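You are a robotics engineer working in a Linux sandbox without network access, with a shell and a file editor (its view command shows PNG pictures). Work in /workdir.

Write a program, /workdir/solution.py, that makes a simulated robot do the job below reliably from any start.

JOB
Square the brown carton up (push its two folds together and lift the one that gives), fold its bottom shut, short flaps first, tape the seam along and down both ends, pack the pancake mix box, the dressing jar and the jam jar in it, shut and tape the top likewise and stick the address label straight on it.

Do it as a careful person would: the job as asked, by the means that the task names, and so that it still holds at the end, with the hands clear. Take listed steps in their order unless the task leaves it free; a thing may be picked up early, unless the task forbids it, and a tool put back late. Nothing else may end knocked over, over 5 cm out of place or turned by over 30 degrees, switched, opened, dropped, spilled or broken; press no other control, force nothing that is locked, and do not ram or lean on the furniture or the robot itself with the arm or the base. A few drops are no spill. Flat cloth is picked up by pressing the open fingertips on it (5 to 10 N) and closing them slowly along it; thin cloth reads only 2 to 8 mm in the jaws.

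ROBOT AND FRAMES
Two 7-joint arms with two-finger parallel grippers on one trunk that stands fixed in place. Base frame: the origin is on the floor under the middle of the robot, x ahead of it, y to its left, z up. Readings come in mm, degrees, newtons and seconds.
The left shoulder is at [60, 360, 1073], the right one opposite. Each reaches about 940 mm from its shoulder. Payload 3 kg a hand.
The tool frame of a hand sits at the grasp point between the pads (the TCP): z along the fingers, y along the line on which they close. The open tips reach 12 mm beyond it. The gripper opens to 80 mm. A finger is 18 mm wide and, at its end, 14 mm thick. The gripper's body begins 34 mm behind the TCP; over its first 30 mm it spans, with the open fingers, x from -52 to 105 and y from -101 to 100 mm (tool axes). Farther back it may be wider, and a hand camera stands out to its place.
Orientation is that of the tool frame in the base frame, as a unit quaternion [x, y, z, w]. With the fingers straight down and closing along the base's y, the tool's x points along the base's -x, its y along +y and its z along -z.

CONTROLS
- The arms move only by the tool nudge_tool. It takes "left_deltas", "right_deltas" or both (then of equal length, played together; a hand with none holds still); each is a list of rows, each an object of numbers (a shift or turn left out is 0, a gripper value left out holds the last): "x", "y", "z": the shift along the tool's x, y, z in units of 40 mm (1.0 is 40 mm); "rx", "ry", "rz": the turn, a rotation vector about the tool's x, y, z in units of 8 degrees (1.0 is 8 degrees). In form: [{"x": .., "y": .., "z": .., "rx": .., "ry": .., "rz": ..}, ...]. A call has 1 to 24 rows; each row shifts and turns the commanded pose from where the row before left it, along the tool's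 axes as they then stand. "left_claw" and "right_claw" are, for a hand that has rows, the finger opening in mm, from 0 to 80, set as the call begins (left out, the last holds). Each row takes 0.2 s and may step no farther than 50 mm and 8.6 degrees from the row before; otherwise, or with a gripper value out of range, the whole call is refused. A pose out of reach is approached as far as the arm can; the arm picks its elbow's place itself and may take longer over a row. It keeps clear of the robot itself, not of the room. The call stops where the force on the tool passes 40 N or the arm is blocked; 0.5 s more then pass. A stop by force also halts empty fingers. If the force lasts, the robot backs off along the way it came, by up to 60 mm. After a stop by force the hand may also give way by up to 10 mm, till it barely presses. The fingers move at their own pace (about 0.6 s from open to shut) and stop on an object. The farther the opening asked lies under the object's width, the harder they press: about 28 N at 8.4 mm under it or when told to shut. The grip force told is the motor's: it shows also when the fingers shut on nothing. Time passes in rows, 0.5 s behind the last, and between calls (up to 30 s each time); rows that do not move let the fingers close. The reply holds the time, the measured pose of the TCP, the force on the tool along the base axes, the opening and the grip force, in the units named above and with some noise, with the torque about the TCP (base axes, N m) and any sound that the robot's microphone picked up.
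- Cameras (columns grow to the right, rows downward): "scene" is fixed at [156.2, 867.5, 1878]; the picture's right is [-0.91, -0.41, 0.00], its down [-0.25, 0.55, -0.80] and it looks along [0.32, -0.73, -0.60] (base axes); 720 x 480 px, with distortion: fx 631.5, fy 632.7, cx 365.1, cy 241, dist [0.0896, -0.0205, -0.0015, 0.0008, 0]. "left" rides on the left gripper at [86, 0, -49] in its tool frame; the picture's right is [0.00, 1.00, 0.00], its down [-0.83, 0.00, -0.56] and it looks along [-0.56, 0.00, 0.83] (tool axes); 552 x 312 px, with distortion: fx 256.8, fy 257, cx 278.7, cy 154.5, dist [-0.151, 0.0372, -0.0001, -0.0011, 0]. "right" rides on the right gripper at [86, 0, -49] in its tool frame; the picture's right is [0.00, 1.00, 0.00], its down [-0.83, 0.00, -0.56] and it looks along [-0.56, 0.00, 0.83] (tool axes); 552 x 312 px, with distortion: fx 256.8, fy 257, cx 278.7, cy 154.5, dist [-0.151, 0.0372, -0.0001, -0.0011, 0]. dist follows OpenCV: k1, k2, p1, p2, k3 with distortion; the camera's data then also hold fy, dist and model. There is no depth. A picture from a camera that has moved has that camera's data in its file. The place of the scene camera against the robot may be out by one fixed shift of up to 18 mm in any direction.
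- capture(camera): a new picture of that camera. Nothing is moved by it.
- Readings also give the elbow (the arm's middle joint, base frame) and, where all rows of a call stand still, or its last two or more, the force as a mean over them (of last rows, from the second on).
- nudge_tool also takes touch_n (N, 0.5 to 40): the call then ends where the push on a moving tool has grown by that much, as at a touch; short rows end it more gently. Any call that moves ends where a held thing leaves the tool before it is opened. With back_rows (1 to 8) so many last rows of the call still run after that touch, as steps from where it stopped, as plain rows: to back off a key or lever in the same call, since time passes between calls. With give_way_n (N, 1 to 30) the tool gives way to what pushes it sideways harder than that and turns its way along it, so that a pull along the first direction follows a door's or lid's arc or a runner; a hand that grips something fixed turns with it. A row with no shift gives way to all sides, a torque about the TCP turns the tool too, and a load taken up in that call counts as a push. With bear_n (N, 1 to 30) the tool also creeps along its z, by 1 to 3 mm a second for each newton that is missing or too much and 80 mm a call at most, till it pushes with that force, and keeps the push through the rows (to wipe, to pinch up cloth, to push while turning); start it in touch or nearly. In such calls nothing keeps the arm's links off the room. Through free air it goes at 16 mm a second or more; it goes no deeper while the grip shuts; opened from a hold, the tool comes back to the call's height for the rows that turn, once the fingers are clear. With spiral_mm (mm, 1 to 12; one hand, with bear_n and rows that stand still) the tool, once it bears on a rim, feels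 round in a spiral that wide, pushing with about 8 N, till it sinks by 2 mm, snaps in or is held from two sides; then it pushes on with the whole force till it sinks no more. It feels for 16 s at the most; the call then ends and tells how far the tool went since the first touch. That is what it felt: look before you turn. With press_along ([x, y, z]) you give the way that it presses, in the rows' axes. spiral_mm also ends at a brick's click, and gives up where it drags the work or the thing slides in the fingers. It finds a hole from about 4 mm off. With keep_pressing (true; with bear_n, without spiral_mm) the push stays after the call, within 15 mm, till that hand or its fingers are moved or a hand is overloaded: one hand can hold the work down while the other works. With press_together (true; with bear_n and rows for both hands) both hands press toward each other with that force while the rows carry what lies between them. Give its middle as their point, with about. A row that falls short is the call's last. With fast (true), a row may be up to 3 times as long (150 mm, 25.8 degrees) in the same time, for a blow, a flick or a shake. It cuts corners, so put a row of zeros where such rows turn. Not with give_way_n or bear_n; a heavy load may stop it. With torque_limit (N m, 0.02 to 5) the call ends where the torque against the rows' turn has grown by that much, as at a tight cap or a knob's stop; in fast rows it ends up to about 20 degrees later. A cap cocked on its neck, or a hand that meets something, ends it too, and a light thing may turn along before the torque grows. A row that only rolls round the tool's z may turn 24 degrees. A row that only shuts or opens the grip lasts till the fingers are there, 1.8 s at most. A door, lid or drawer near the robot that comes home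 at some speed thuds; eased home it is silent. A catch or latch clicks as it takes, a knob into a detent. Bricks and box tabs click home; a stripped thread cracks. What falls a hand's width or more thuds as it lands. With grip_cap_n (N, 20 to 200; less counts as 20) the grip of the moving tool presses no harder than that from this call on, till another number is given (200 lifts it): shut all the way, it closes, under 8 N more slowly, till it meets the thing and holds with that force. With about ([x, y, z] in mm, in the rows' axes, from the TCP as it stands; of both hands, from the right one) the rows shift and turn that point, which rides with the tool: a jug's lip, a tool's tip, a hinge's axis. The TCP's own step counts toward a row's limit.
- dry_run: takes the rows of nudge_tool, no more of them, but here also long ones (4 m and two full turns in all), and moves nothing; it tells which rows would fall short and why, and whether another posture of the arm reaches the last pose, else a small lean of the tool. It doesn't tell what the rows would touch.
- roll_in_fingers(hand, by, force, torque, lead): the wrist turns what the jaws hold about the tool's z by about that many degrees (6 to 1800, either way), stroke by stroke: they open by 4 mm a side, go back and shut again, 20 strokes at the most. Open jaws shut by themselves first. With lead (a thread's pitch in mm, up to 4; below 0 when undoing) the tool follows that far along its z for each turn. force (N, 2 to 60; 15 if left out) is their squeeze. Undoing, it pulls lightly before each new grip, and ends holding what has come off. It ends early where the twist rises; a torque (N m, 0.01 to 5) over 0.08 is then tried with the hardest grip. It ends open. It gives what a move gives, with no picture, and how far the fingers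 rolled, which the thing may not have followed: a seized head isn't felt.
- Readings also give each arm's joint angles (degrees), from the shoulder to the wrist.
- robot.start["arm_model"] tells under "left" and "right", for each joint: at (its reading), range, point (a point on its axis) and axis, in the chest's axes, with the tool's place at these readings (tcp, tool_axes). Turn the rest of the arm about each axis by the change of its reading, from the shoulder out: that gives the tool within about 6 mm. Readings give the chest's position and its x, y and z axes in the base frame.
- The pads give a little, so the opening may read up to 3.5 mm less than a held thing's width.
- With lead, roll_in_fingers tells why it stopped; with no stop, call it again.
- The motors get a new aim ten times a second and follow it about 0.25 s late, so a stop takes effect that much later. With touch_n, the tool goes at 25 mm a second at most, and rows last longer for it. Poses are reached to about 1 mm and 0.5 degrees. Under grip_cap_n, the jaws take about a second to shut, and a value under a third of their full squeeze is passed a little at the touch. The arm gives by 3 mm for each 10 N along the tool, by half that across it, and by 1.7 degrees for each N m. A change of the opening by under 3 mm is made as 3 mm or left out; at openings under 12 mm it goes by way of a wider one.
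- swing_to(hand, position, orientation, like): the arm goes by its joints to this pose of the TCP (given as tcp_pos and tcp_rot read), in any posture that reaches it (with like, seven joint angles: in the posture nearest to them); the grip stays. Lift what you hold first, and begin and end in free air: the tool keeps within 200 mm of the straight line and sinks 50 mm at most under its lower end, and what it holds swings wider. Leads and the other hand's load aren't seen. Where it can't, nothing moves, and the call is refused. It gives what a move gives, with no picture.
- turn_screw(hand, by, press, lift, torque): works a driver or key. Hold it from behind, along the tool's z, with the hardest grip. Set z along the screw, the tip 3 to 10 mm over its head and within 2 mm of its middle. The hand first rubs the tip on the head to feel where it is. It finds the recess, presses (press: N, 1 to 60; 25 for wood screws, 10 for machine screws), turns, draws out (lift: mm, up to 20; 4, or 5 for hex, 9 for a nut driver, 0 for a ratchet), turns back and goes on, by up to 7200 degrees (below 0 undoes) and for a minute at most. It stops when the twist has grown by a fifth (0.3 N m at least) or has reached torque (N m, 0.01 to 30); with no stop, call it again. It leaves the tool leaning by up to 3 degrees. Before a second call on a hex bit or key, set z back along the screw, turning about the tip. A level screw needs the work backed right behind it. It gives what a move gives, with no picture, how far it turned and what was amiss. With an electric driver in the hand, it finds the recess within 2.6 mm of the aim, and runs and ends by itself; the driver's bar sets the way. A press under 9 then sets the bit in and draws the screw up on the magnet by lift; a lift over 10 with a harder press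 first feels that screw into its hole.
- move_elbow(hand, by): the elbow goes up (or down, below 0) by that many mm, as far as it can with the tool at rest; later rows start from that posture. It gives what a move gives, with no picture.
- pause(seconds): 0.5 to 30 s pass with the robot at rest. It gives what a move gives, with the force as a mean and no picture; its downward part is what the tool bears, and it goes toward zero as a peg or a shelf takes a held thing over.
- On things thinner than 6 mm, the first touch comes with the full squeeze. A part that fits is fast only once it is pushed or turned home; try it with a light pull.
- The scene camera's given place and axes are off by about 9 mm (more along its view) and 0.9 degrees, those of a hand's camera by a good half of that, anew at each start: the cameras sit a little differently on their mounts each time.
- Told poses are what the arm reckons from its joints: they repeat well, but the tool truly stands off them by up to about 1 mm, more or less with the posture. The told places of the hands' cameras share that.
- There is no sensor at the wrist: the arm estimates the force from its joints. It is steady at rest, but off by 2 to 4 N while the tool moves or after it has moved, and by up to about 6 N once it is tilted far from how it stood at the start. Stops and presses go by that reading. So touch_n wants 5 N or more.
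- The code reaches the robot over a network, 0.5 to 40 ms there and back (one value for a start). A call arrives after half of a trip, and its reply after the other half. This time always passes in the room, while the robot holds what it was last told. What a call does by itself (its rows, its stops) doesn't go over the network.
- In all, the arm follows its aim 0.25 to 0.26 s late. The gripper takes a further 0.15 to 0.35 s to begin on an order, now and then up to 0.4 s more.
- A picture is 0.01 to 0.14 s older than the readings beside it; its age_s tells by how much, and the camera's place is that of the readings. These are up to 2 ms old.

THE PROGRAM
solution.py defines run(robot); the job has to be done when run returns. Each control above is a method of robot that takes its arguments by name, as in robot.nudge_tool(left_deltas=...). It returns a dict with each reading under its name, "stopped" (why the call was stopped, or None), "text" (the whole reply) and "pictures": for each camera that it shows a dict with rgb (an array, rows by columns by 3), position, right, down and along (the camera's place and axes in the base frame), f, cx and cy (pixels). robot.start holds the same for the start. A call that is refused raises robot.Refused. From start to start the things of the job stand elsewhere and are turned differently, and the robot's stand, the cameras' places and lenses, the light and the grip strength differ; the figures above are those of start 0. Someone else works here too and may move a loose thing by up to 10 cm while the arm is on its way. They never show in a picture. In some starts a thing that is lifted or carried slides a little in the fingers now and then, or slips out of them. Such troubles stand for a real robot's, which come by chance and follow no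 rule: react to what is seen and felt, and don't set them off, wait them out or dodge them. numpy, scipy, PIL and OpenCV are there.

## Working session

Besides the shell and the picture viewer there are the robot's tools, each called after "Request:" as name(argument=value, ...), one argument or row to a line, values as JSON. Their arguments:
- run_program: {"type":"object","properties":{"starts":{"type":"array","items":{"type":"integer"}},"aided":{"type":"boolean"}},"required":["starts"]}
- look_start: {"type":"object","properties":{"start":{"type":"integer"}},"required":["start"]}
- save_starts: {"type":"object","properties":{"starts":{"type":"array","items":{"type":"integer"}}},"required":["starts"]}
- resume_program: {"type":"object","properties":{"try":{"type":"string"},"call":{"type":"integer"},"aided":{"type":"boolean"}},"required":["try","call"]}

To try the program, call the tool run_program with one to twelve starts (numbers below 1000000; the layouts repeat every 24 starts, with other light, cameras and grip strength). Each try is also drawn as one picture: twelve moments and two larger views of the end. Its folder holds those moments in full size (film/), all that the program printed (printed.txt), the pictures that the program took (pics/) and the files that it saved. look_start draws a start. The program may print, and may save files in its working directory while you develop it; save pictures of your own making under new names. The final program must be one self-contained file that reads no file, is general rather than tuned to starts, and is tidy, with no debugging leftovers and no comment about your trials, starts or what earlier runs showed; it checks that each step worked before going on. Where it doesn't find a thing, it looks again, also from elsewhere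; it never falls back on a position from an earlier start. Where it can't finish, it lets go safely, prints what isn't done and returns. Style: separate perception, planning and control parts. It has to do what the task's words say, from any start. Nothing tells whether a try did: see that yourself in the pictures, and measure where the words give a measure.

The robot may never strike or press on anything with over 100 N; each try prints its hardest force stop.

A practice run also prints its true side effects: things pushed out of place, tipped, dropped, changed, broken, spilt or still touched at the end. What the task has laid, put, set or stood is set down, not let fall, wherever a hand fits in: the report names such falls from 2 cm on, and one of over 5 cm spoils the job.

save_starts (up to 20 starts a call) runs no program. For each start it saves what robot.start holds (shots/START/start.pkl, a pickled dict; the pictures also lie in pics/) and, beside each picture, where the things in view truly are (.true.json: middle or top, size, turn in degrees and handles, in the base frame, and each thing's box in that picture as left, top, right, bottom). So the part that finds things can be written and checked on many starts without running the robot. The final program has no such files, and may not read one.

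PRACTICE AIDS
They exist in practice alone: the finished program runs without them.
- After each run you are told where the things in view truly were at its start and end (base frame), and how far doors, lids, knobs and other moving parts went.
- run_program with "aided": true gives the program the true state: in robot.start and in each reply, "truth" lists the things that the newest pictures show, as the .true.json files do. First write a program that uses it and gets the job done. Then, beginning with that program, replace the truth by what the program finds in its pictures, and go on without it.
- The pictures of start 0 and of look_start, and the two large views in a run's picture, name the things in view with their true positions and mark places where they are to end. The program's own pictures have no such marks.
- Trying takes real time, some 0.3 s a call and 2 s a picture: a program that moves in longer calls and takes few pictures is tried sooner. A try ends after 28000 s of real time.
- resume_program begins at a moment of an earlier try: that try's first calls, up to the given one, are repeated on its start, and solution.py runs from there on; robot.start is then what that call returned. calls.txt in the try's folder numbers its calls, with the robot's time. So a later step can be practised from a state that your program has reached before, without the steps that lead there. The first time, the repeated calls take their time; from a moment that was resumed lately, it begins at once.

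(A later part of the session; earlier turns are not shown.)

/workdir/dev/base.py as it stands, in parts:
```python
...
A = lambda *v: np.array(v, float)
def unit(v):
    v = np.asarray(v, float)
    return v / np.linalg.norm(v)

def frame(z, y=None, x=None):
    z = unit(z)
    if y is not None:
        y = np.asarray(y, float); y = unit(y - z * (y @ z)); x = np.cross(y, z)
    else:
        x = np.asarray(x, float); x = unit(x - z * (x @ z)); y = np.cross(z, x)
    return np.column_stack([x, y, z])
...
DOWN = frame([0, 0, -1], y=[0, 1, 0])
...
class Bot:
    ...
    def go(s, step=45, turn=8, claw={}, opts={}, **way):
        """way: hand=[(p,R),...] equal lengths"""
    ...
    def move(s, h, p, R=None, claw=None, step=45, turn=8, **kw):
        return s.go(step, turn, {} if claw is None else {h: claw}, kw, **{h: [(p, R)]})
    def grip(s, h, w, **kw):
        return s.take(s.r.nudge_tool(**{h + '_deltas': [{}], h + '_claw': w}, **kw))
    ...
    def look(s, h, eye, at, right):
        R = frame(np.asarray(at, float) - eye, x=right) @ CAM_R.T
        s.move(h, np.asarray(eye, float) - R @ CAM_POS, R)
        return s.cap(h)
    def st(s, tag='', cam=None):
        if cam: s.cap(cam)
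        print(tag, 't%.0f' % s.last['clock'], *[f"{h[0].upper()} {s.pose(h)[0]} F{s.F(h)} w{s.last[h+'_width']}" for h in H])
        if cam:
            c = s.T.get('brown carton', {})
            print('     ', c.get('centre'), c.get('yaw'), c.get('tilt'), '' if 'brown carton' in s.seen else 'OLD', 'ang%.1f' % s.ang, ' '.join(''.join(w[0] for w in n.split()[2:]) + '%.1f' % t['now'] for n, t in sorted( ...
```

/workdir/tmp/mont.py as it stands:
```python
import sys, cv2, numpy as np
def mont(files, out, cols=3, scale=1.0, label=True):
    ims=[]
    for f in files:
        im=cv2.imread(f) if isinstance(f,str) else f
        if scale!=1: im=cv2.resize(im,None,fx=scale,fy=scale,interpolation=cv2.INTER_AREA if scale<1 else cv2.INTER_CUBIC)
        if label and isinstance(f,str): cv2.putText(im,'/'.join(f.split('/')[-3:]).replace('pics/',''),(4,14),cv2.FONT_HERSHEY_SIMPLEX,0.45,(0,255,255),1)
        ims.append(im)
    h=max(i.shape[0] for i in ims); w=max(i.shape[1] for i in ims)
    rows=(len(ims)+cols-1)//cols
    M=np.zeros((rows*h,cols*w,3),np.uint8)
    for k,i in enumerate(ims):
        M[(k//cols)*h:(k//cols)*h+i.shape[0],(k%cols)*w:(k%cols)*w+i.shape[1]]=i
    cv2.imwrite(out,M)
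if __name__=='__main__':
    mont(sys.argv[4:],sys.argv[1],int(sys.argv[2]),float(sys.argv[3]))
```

View /workdir/tmp/m1.png

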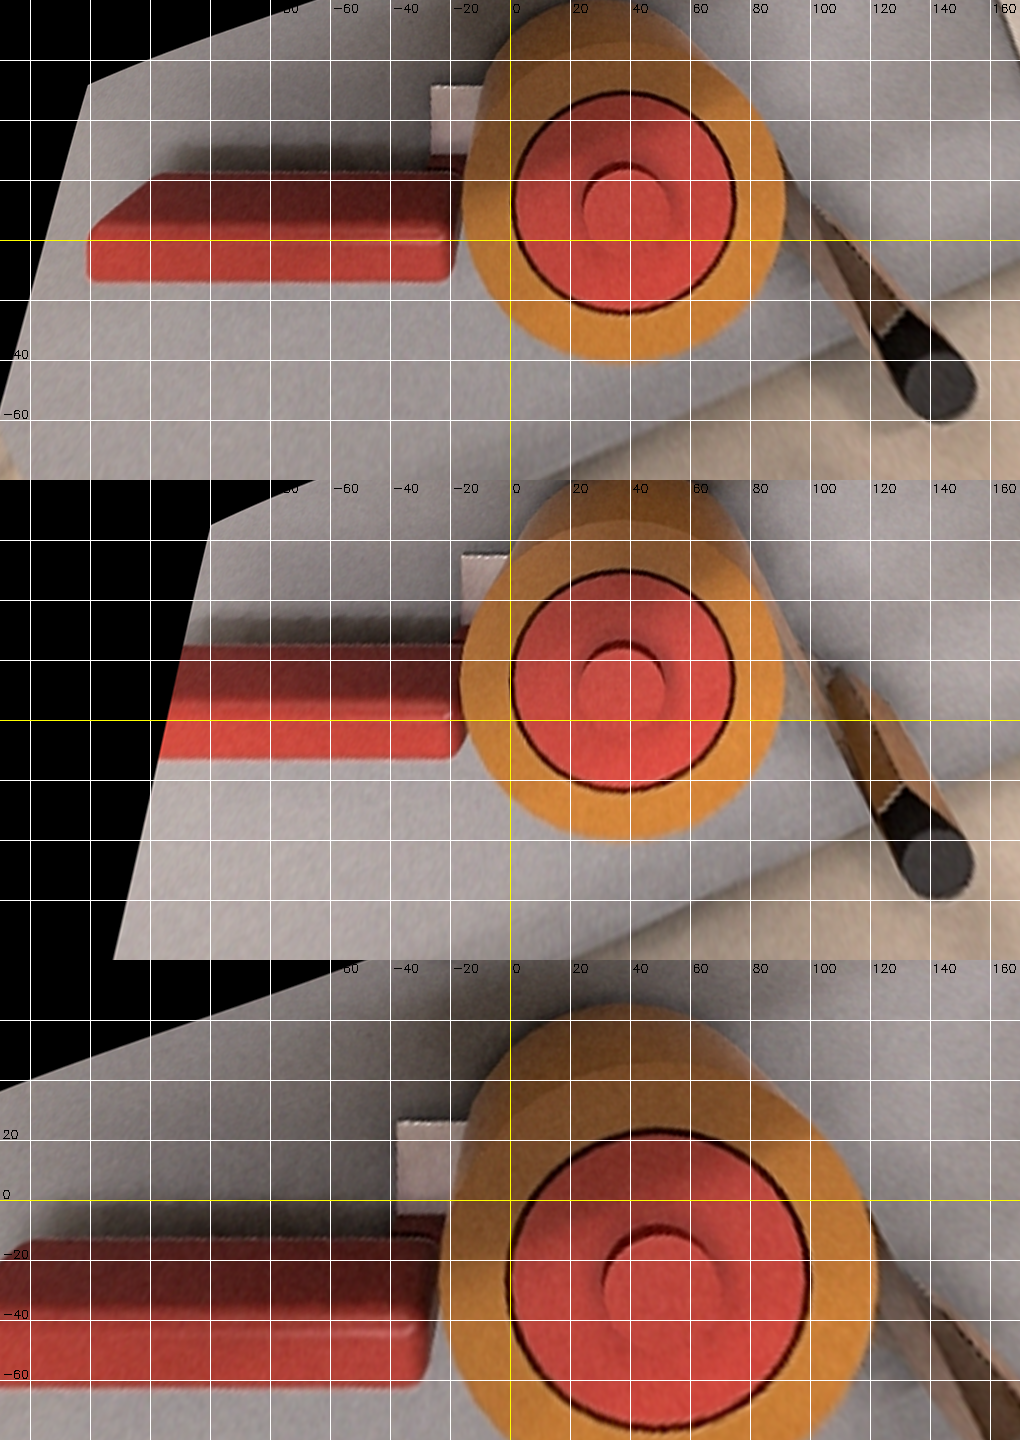

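```bash
cd /workdir
cat dev/base.py > solution.py; cat >> solution.py <<'E'

def gun(b):
    t = b.T['red tape gun']; a = math.radians(t['yaw'])
    print('gun', t['centre'], t['yaw'], t['tilt'])
    return np.array(t['centre']), A(math.cos(a), math.sin(a), 0), A(-math.sin(a), math.cos(a), 0)
def run(robot):
    b = Bot(robot)
    b.go(claw=dict(left=80, right=30), left=[([500, 150, 1050], DOWN)], right=[([660, -350, 900], DOWN)])
    b.move('right', [660, -350, 790])
    b.move('right', [660, -350, 761], step=5)
    b.move('right', [600, -340, 761], step=3)
    b.move('right', [600, -340, 900], claw=44)
    b.look('right', A(720, -480, 1050), [890, -520, 760], [0, 1, 0])
    g, u, v = gun(b)
    hub = g + 37.5 * u + 12.5 * v; hub[2] = 793
    d = unit((hub - [60, -360, 0]) * [1, 1, 0]); side = A(-d[1], d[0], 0)
    R = frame(d * math.sin(0.35) - A(0, 0, math.cos(0.35)), y=side)
    tip = R @ [9, 0, 12]
    b.move('right', hub - tip + [0, 0, 30], R)
    b.move('right', hub - tip + [0, 0, 4], R, step=10); b.st('above')
    b.move('right', hub - tip + [0, 0, -4], R, step=2); b.st('press')
    b.move('right', hub - tip + [-80, 20, -4], R, step=4); b.st('drag')
    b.move('right', hub - tip + [-80, 20, 60], R)
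    b.look('right', A(680, -480, 1020), [820, -500, 760], [0, 1, 0])
    g, u, v = gun(b)
    p = g - 42 * u - 17 * v
    R = frame([0, 0, -1], x=-u)
    b.move('right', p + [0, 0, 80], R, claw=50)
    b.move('right', p, R, step=10); b.st('at', 'right')
    b.grip('right', 0); b.st('grip')
    b.move('right', p + [0, 0, 150], R, step=15); b.st('lift', 'right'); gun(b); print(b.last['right_wrist_torque'], b.last['right_grip_force'])
    b.move('right', [650, -330, 1000], frame([0, 0, -1], x=[0, -1, 0]), step=25, turn=5); b.st('mid', 'scene'); gun(b)
    b.look('left', A(650, -30, 1100), [680, -150, 1000], [1, 0, 0]); gun(b)
E
```

```text
(no output)
```

Request:
run_program(
  starts=[1],
  aided=true,
)

```text
start 1: the program ran to its end; ended at 41 s after 24 calls; force stops 0; side effects: tape gun is still touched; picture: runs/012_start1/film.png
truly, at the start (base frame, mm): brown carton middle [647.0, -283.0, 742.0], turned -81.0 degrees; pancake mix box middle [620.0, -51.0, 761.0], turned -74.0 degrees; brown carton inside top [603.0, -290.0, 818.0], turned -81.0 degrees; dressing jar middle [750.0, -15.0, 772.0], turned -46.0 degrees; jam jar middle [732.0, -99.0, 772.0], turned -108.0 degrees; address label middle [657.0, -616.0, 815.0], turned -76.0 degrees; brown carton front bottom flap middle [559.0, -297.0, 742.0], turned to 0.0 degrees (shut 90.0, open 0.0); brown carton left bottom flap middle [558.0, -267.0, 748.0], turned to 0.0 degrees (shut 90.0, open 0.0); brown carton back bottom flap middle [582.0, -445.0, 751.0], turned to 0.0 degrees (shut 90.0, open 0.0); brown carton right bottom flap middle [591.0, -474.0, 744.0], turned to -0.0 degrees (shut 90.0, open 0.0); brown carton left wall middle [642.0, -253.0, 748.0], turned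 to 2.0 degrees (shut 90.0, open 0.0); brown carton back wall middle [670.0, -431.0, 751.0], turned to 178.0 degrees (shut 90.0, open 0.0)
truly, at the end (base frame, mm): brown carton middle [599.0, -276.0, 742.0], turned -79.0 degrees; pancake mix box middle [620.0, -51.0, 761.0], turned -74.0 degrees; brown carton inside top [555.0, -284.0, 818.0], turned -79.0 degrees; dressing jar middle [750.0, -15.0, 772.0], turned -46.0 degrees; jam jar middle [732.0, -99.0, 772.0], turned -108.0 degrees; red tape gun middle [631.0, -290.0, 977.0], turned 90.0 degrees; brown carton back wall middle [626.0, -424.0, 751.0], turned to 178.0 degrees (shut 90.0, open 0.0); brown carton back top flap middle [714.0, -407.0, 751.0], turned to 0.0 degrees (shut 90.0, open 0.0); brown carton front top flap middle [686.0, -260.0, 742.0], turned to 0.1 degrees (shut 90.0, open 0.0); brown carton left wall middle [593.0, -247.0, 748.0], turned to 2.0 degrees (shut 90.0, open 0.0); brown carton left top flap middle [677.0, -231.0, 748.0], turned to 0.0 degrees (shut 90.0, open 0.0); brown carton back bottom flap middle [539.0, -440.0, 751.0], turned to 0.0 degrees (shut 90.0, open 0.0); brown carton front bottom flap middle [512.0, -292.0, 742.0], turned to 0.1 degrees (shut 90.0, open 0.0); brown carton left bottom flap middle [510.0, -262.0, 748.0], turned to 0.0 degrees (shut 90.0, open 0.0); label feeder middle [682.0, -609.0, 777.0], turned -76.0 degrees; leaflet middle [947.0, -93.0, 885.0], turned -93.0 degrees
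truly, parts that move: brown carton front bottom flap turns from 90 (shut) to 0 (open) degrees: 0 at the start, 0 to 0.1 on the way, 0.1 at the end; brown carton left bottom flap turns from 90 (shut) to 0 (open) degrees: 0 at the start, 0 to 0 on the way, 0 at the end; brown carton back bottom flap turns from 90 (shut) to 0 (open) degrees: 0 at the start, 0 to 0 on the way, 0 at the end; brown carton right bottom flap turns from 90 (shut) to 0 (open) degrees: -0 at the start, -0 to -0 on the way, -0 at the end; brown carton left wall turns from 90 (shut) to 0 (open) degrees: 2 at the start, 2 to 2 on the way, 2 at the end; brown carton back wall turns from 90 (shut) to 0 (open) degrees: 178 at the start, 178 to 178 on the way, 178 at the end; brown carton back top flap turns from 90 (shut) to 0 (open) degrees: 0 at the start, 0 to 0 on the way, 0 at the end; brown carton front top flap turns from 90 (shut) to 0 (open) degrees: 0 at the start, 0 to 0.1 on the way, 0.1 at the end
gun [894.0, -526.0, 769.0] 65.0 0
above t16 L [ 499.8  150.  1050.1] F[1.7 1.3 1.5] w79.9 R [ 901.2 -488.4  812.8] F[ 0.2 -1.5 -0.5] w44.5
press t18 L [ 499.7  150.  1050.1] F[1.7 1.3 1.6] w79.9 R [ 901.7 -488.1  807.5] F[-1.8 -1.7  3.5] w44.5
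drag t23 L [ 499.8  150.1 1050.1] F[1.7 1.2 1.8] w79.9 R [ 822.5 -467.5  807.2] F[4.  0.5 4.3] w44.5
gun [842.0, -514.0, 769.0] 67.0 0
  miss right [-1.5  1.3 20.9] [-16.2, 81.1, 6.8, 27.7, -7.4, 71.1, -79.6]
at t30 L [ 499.8  150.  1050.1] F[ 1.8  0.5 -0.5] w79.9 R [ 839.7 -558.   789.9] F[ 0.4 -0.6  0.6] w50.3
      [599.0, -276.0, 742.0] -79.0 0  ang2.0 
grip t32 L [ 499.9  150.  1050.1] F[ 1.8  0.6 -0.5] w79.9 R [ 839.4 -558.1  789.9] F[ 1.1 -0.8  0.5] w21.8
lift t34 L [ 500.  150. 1050.] F[ 2.8  0.9 -0.6] w79.9 R [ 840.4 -560.   918.6] F[ 0.1 -0.1 -3.4] w21.8
      [599.0, -276.0, 742.0] -79.0 0  ang2.0 
gun [841.0, -515.0, 897.0] 67.0 1
[-0.24, 0.02, -0.06] 35.1
mid t38 L [ 500.1  149.8 1049.9] F[ 2.8  2.5 -0.7] w79.9 R [ 647.7 -332.6  998.6] F[ 0.   0.3 -4.9] w21.8
      [599.0, -276.0, 742.0] -79.0 0  ang2.0 
gun [631.0, -291.0, 977.0] 90.0 1
gun [631.0, -290.0, 977.0] 90.0 1
```

```bash
cd /workdir; ls runs/012_start1/pics | grep png | tr '\n' ' '; python3 tmp/mont.py tmp/m1.png 2 1.3 $(ls runs/012_start1/pics/*.png | tail -4)
```

```text
000_left.png 000_right.png 000_scene.png 009_right.png 018_right.png 022_right.png 025_right.png 028_scene.png 030_left.png 
```

View /workdir/tmp/m1.png

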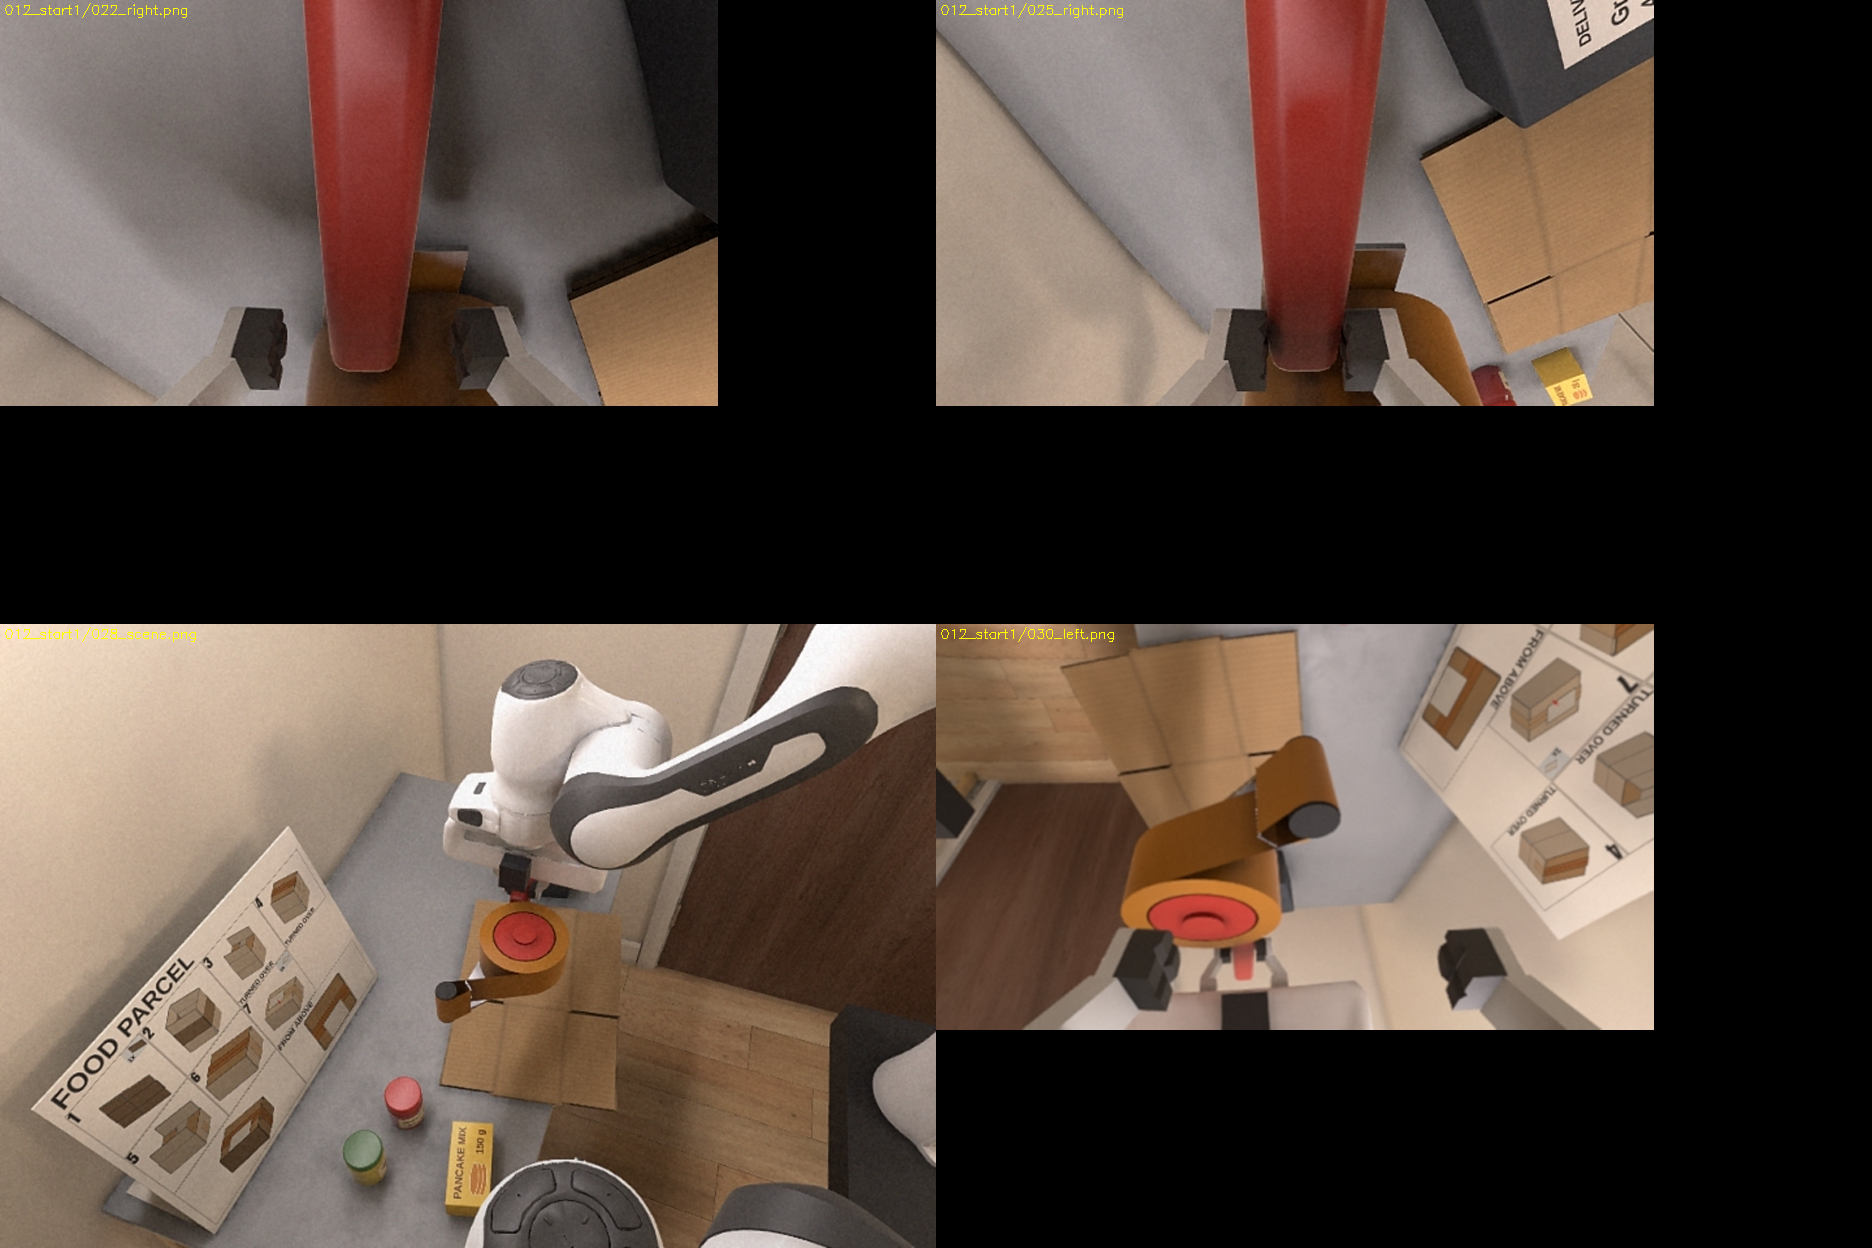

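```bash
cd /workdir; cat >> dev/base.py <<'E'

def gun(b):
    t = b.T['red tape gun']; a = math.radians(t['yaw'])
    print('gun', t['centre'], t['yaw'], t['tilt'])
    return np.array(t['centre']), A(math.cos(a), math.sin(a), 0), A(-math.sin(a), math.cos(a), 0)
def gunpose(c, pitch, pull, up=A(0, 0, 1), sx=-1):
    a = math.radians(pitch); pull = unit(pull)
    u = -(math.cos(a) * pull + math.sin(a) * up); v = -math.sin(a) * pull + math.cos(a) * up
    return np.asarray(c, float) - 183.5 * u + 32 * v, frame(-np.cross(u, v), x=sx * u)
E
cat > tmp/t.py <<'E'
import sys; sys.path.insert(0,'dev')
from base import *; from kin import *
for sx in(-1,1):
    a=ARM['right']; q=None
    q,e,er=a.ik(A(650,-330,1000),frame([0,0,-1],x=[0,sx,0])); print(q,e)
    for c,p in[([840,-330,800],45),([840,-330,753],45),([740,-330,753],45),([740,-330,753],90),([740,-330,753],125)]:
        q,e,er=a.ik(*gunpose(c,p,[-1,0,0],sx=sx),q); print(sx,c,p,q,round(e),round(er))
E
python3 tmp/t.py
cat dev/base.py > solution.py; cat >> solution.py <<'E'

def run(robot):
    b = Bot(robot)
    b.go(claw=dict(left=80, right=30), left=[([500, 150, 1050], DOWN)], right=[([660, -350, 900], DOWN)])
    b.move('right', [660, -350, 790])
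    b.move('right', [660, -350, 761], step=5)
    b.move('right', [580, -340, 761], step=3)
    b.move('right', [580, -340, 900], claw=44)
    b.look('right', A(720, -480, 1050), [890, -520, 760], [0, 1, 0])
    g, u, v = gun(b)
    hub = g + 37.5 * u + 12.5 * v; hub[2] = 793
    d = unit((hub - [60, -360, 0]) * [1, 1, 0]); side = A(-d[1], d[0], 0)
    R = frame(d * math.sin(0.35) - A(0, 0, math.cos(0.35)), y=side)
    tip = R @ [9, 0, 12]
    b.move('right', hub - tip + [0, 0, 30], R)
    b.move('right', hub - tip + [0, 0, 4], R, step=10); b.st('above')
    b.move('right', hub - tip + [0, 0, -7], R, step=2); b.st('press')
    b.move('right', hub - tip + [-125, 50, -6], R, step=4); b.st('drag')
    b.move('right', hub - tip + [-125, 50, 60], R)
    b.look('right', A(660, -480, 1020), [790, -480, 760], [0, 1, 0])
    g, u, v = gun(b)
    p = g - 42 * u - 17 * v
    R = frame([0, 0, -1], x=-u)
    b.move('right', p + [0, 0, 80], R, claw=50)
    b.move('right', p, R, step=10); b.st('at')
    b.grip('right', 0); b.st('grip')
    b.move('right', p + [0, 0, 150], R, step=15); b.st('lift', 'right'); gun(b)
    b.move('right', [650, -400, 1000], frame([0, 0, -1], x=[-1, 0, 0]), step=25, turn=5)
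    b.move('right', *gunpose([830, -330, 830], 45, [-1, 0, 0]), step=25, turn=5); b.st('mid')
    b.look('left', A(740, -130, 900), [790, -330, 790], [1, 0, 0]); gun(b)
    for c, p in [([830, -330, 760], 45), ([830, -330, 753], 45), ([830, -330, 749], 45), ([800, -330, 749], 45), ([760, -330, 749], 45), ([750, -330, 790], 45)]:
        b.move('right', *gunpose(c, p, [-1, 0, 0]), step=4); b.st(str(c), 'left'); print(b.last['right_wrist_torque'])
E
```

```text
[  7.9  11.5  -5.2 114.6   1.3  54.  -88. ] 0.0027263475427553854
-1 [840, -330, 800] 45 [-16.3  50.2   0.1  82.3  78.8 101.8   1.3] 0 0
-1 [840, -330, 753] 45 [-16.5  55.7   0.5  79.4  78.1 101.1  -1.2] 0 0
-1 [740, -330, 753] 45 [-17.5  41.9  -1.3 104.2  75.  100.9 -12.7] 0 0
-1 [740, -330, 753] 90 [-15.5  59.4   0.2  68.6  80.3 102.   51. ] 0 0
-1 [740, -330, 753] 125 [-19.1  87.7  22.5  27.2  63.   93.3 102.1] 31 4
[ -7.   11.7  10.3 114.6  -2.6  54.   94.7] 0.020914155378006637
1 [840, -330, 800] 45 [ 31.1  83.  -78.8  99.2  83.6 167.4 109.2] 230 34
1 [840, -330, 753] 45 [ 30.9  83.  -75.2 100.5  85.5 167.4 109.2] 232 33
1 [740, -330, 753] 45 [ 33.2  83.  -74.3 108.4  81.1 167.4 109.2] 167 26
1 [740, -330, 753] 90 [ 38.9  90.4 -83.9  99.5  44.5 167.4 109.2] 340 46
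1 [740, -330, 753] 125 [ 36.7  96.  -80.3  85.4   6.9 167.4 115.7] 442 54
```

Request:
run_program(
  starts=[1],
  aided=true,
)

```text
start 1: the program ran to its end; ended at 65 s after 37 calls; force stops 0; side effects: tape gun is still touched; picture: runs/013_start1/film.png
truly, at the start (base frame, mm): brown carton middle [647.0, -283.0, 742.0], turned -81.0 degrees; pancake mix box middle [620.0, -51.0, 761.0], turned -74.0 degrees; brown carton inside top [603.0, -290.0, 818.0], turned -81.0 degrees; dressing jar middle [750.0, -15.0, 772.0], turned -46.0 degrees; jam jar middle [732.0, -99.0, 772.0], turned -108.0 degrees; address label middle [657.0, -616.0, 815.0], turned -76.0 degrees; brown carton front bottom flap middle [559.0, -297.0, 742.0], turned to 0.0 degrees (shut 90.0, open 0.0); brown carton left bottom flap middle [558.0, -267.0, 748.0], turned to 0.0 degrees (shut 90.0, open 0.0); brown carton back bottom flap middle [582.0, -445.0, 751.0], turned to 0.0 degrees (shut 90.0, open 0.0); brown carton right bottom flap middle [591.0, -474.0, 744.0], turned to -0.0 degrees (shut 90.0, open 0.0); brown carton left wall middle [642.0, -253.0, 748.0], turned to 2.0 degrees (shut 90.0, open 0.0); brown carton back wall middle [670.0, -431.0, 751.0], turned to 178.0 degrees (shut 90.0, open 0.0)
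truly, at the end (base frame, mm): brown carton middle [584.0, -274.0, 742.0], turned -83.0 degrees; pancake mix box middle [620.0, -51.0, 761.0], turned -74.0 degrees; brown carton inside top [540.0, -279.0, 818.0], turned -83.0 degrees; dressing jar middle [750.0, -15.0, 772.0], turned -46.0 degrees; jam jar middle [732.0, -99.0, 772.0], turned -108.0 degrees; address label middle [657.0, -616.0, 815.0], turned -76.0 degrees; red tape gun middle [685.0, -327.0, 927.0], turned 5.0 degrees; brown carton left top flap middle [664.0, -233.0, 748.0], turned to 0.0 degrees (shut 90.0, open 0.0); brown carton front top flap middle [672.0, -262.0, 742.0], turned to 0.0 degrees (shut 90.0, open 0.0); brown carton back top flap middle [691.0, -411.0, 751.0], turned to 0.0 degrees (shut 90.0, open 0.0); brown carton back wall middle [603.0, -422.0, 751.0], turned to 178.0 degrees (shut 90.0, open 0.0); brown carton left wall middle [580.0, -244.0, 748.0], turned to 2.0 degrees (shut 90.0, open 0.0); leaflet middle [947.0, -93.0, 885.0], turned -93.0 degrees; brown carton back bottom flap middle [515.0, -434.0, 751.0], turned to 0.0 degrees (shut 90.0, open 0.0); brown carton front bottom flap middle [496.0, -285.0, 742.0], turned to 0.1 degrees (shut 90.0, open 0.0); brown carton left bottom flap middle [496.0, -255.0, 748.0], turned to 0.0 degrees (shut 90.0, open 0.0)
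truly, parts that move: brown carton front bottom flap turns from 90 (shut) to 0 (open) degrees: 0 at the start, 0 to 0.1 on the way, 0.1 at the end; brown carton left bottom flap turns from 90 (shut) to 0 (open) degrees: 0 at the start, 0 to 0 on the way, 0 at the end; brown carton back bottom flap turns from 90 (shut) to 0 (open) degrees: 0 at the start, 0 to 0 on the way, 0 at the end; brown carton right bottom flap turns from 90 (shut) to 0 (open) degrees: -0 at the start, -0 to -0 on the way, -0 at the end; brown carton left wall turns from 90 (shut) to 0 (open) degrees: 2 at the start, 2 to 2 on the way, 2 at the end; brown carton back wall turns from 90 (shut) to 0 (open) degrees: 178 at the start, 178 to 178 on the way, 178 at the end; brown carton back top flap turns from 90 (shut) to 0 (open) degrees: 0 at the start, 0 to 0 on the way, 0 at the end; brown carton front top flap turns from 90 (shut) to 0 (open) degrees: 0 at the start, 0 to 0.1 on the way, 0 at the end
gun [894.0, -526.0, 769.0] 65.0 0
above t19 L [ 500.   150.  1050.2] F[ 2.4 -0.8  0.7] w79.9 R [ 902.2 -486.7  812.9] F[0.7 1.1 0.7] w44.5
press t21 L [ 499.8  150.1 1050.3] F[ 2.5 -0.9  0.6] w79.9 R [ 902.9 -486.9  807.6] F[-2.   0.7  6.9] w44.5
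drag t29 L [ 499.9  150.1 1050.2] F[ 2.9 -0.4  0.8] w79.9 R [ 780.5 -437.6  808.3] F[ 3.2 -1.5 10. ] w44.5
gun [788.0, -482.0, 769.0] 75.0 0
at t36 L [ 499.9  150.  1050.2] F[2.  1.4 0.2] w79.9 R [ 793.8 -526.6  769.2] F[-0.2 -0.7 -0.1] w50.7
grip t38 L [ 500.   149.9 1050.2] F[2.2 1.3 0.2] w79.9 R [ 793.7 -526.6  769. ] F[ 0.  -0.9 -0.5] w21.8
lift t40 L [ 500.2  149.8 1050.1] F[2.5 0.2 0.5] w79.9 R [ 793.9 -527.1  918.7] F[-0.1 -0.2 -4.5] w21.8
      [584.0, -274.0, 742.0] -83.0 0  ang2.0 
gun [788.0, -483.0, 919.0] 75.0 0
mid t48 L [ 500.   150.1 1050.2] F[ 2.1 -0.4  0.9] w79.9 R [ 723.2 -330.6  983.4] F[-0.1  1.2 -5. ] w21.8
  miss left [-19.   25.7  10.1] [32.6, 75.2, 16.2, 30.5, -2.9, 51.9, -40.2]
gun [765.0, -328.0, 966.0] 5.0 92
[830, -330, 760] t56 L [ 740.1 -201.4  906.2] F[ 3.1  2.1 -0.2] w79.9 R [ 723.2 -329.8  913.8] F[-0.1  2.2 -5.4] w21.8
      [584.0, -274.0, 742.0] -83.0 0  ang2.0 
[0.51, 0.58, 0.0]
[830, -330, 753] t57 L [ 740.1 -201.4  906.2] F[ 3.1  2.2 -0.2] w79.9 R [ 723.3 -330.1  906.6] F[ 0.7  1.8 -5.2] w21.8
      [584.0, -274.0, 742.0] -83.0 0  ang2.0 
[0.54, 0.54, 0.07]
[830, -330, 749] t58 L [ 740.1 -201.3  906.3] F[ 3.2  2.1 -0.2] w79.9 R [ 723.6 -330.   903.7] F[ 0.7  1.1 -1.7] w21.8
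      [584.0, -274.0, 742.0] -83.0 0  ang2.0 
[0.48, 0.11, 0.07]
[800, -330, 749] t60 L [ 740.1 -201.3  906.2] F[ 3.2  2.2 -0.3] w79.9 R [ 692.3 -330.1  903.5] F[ 1.6  2.  -1.4] w21.8
      [584.0, -274.0, 742.0] -83.0 0  ang2.0 
[0.59, 0.13, 0.1]
[760, -330, 749] t62 L [ 740.  -201.4  906.2] F[ 3.3  2.1 -0.1] w79.9 R [ 653.1 -329.7  903.3] F[ 0.2  1.3 -1.6] w21.8
      [584.0, -274.0, 742.0] -83.0 0  ang2.0 
[0.48, -0.04, -0.02]
[750, -330, 790] t65 L [ 740.2 -201.4  906.1] F[ 3.5  2.1 -0.2] w79.9 R [ 643.1 -329.6  943.6] F[ 0.   2.2 -5.6] w21.8
      [584.0, -274.0, 742.0] -83.0 0  ang2.0 
[0.6, 0.55, -0.04]
```

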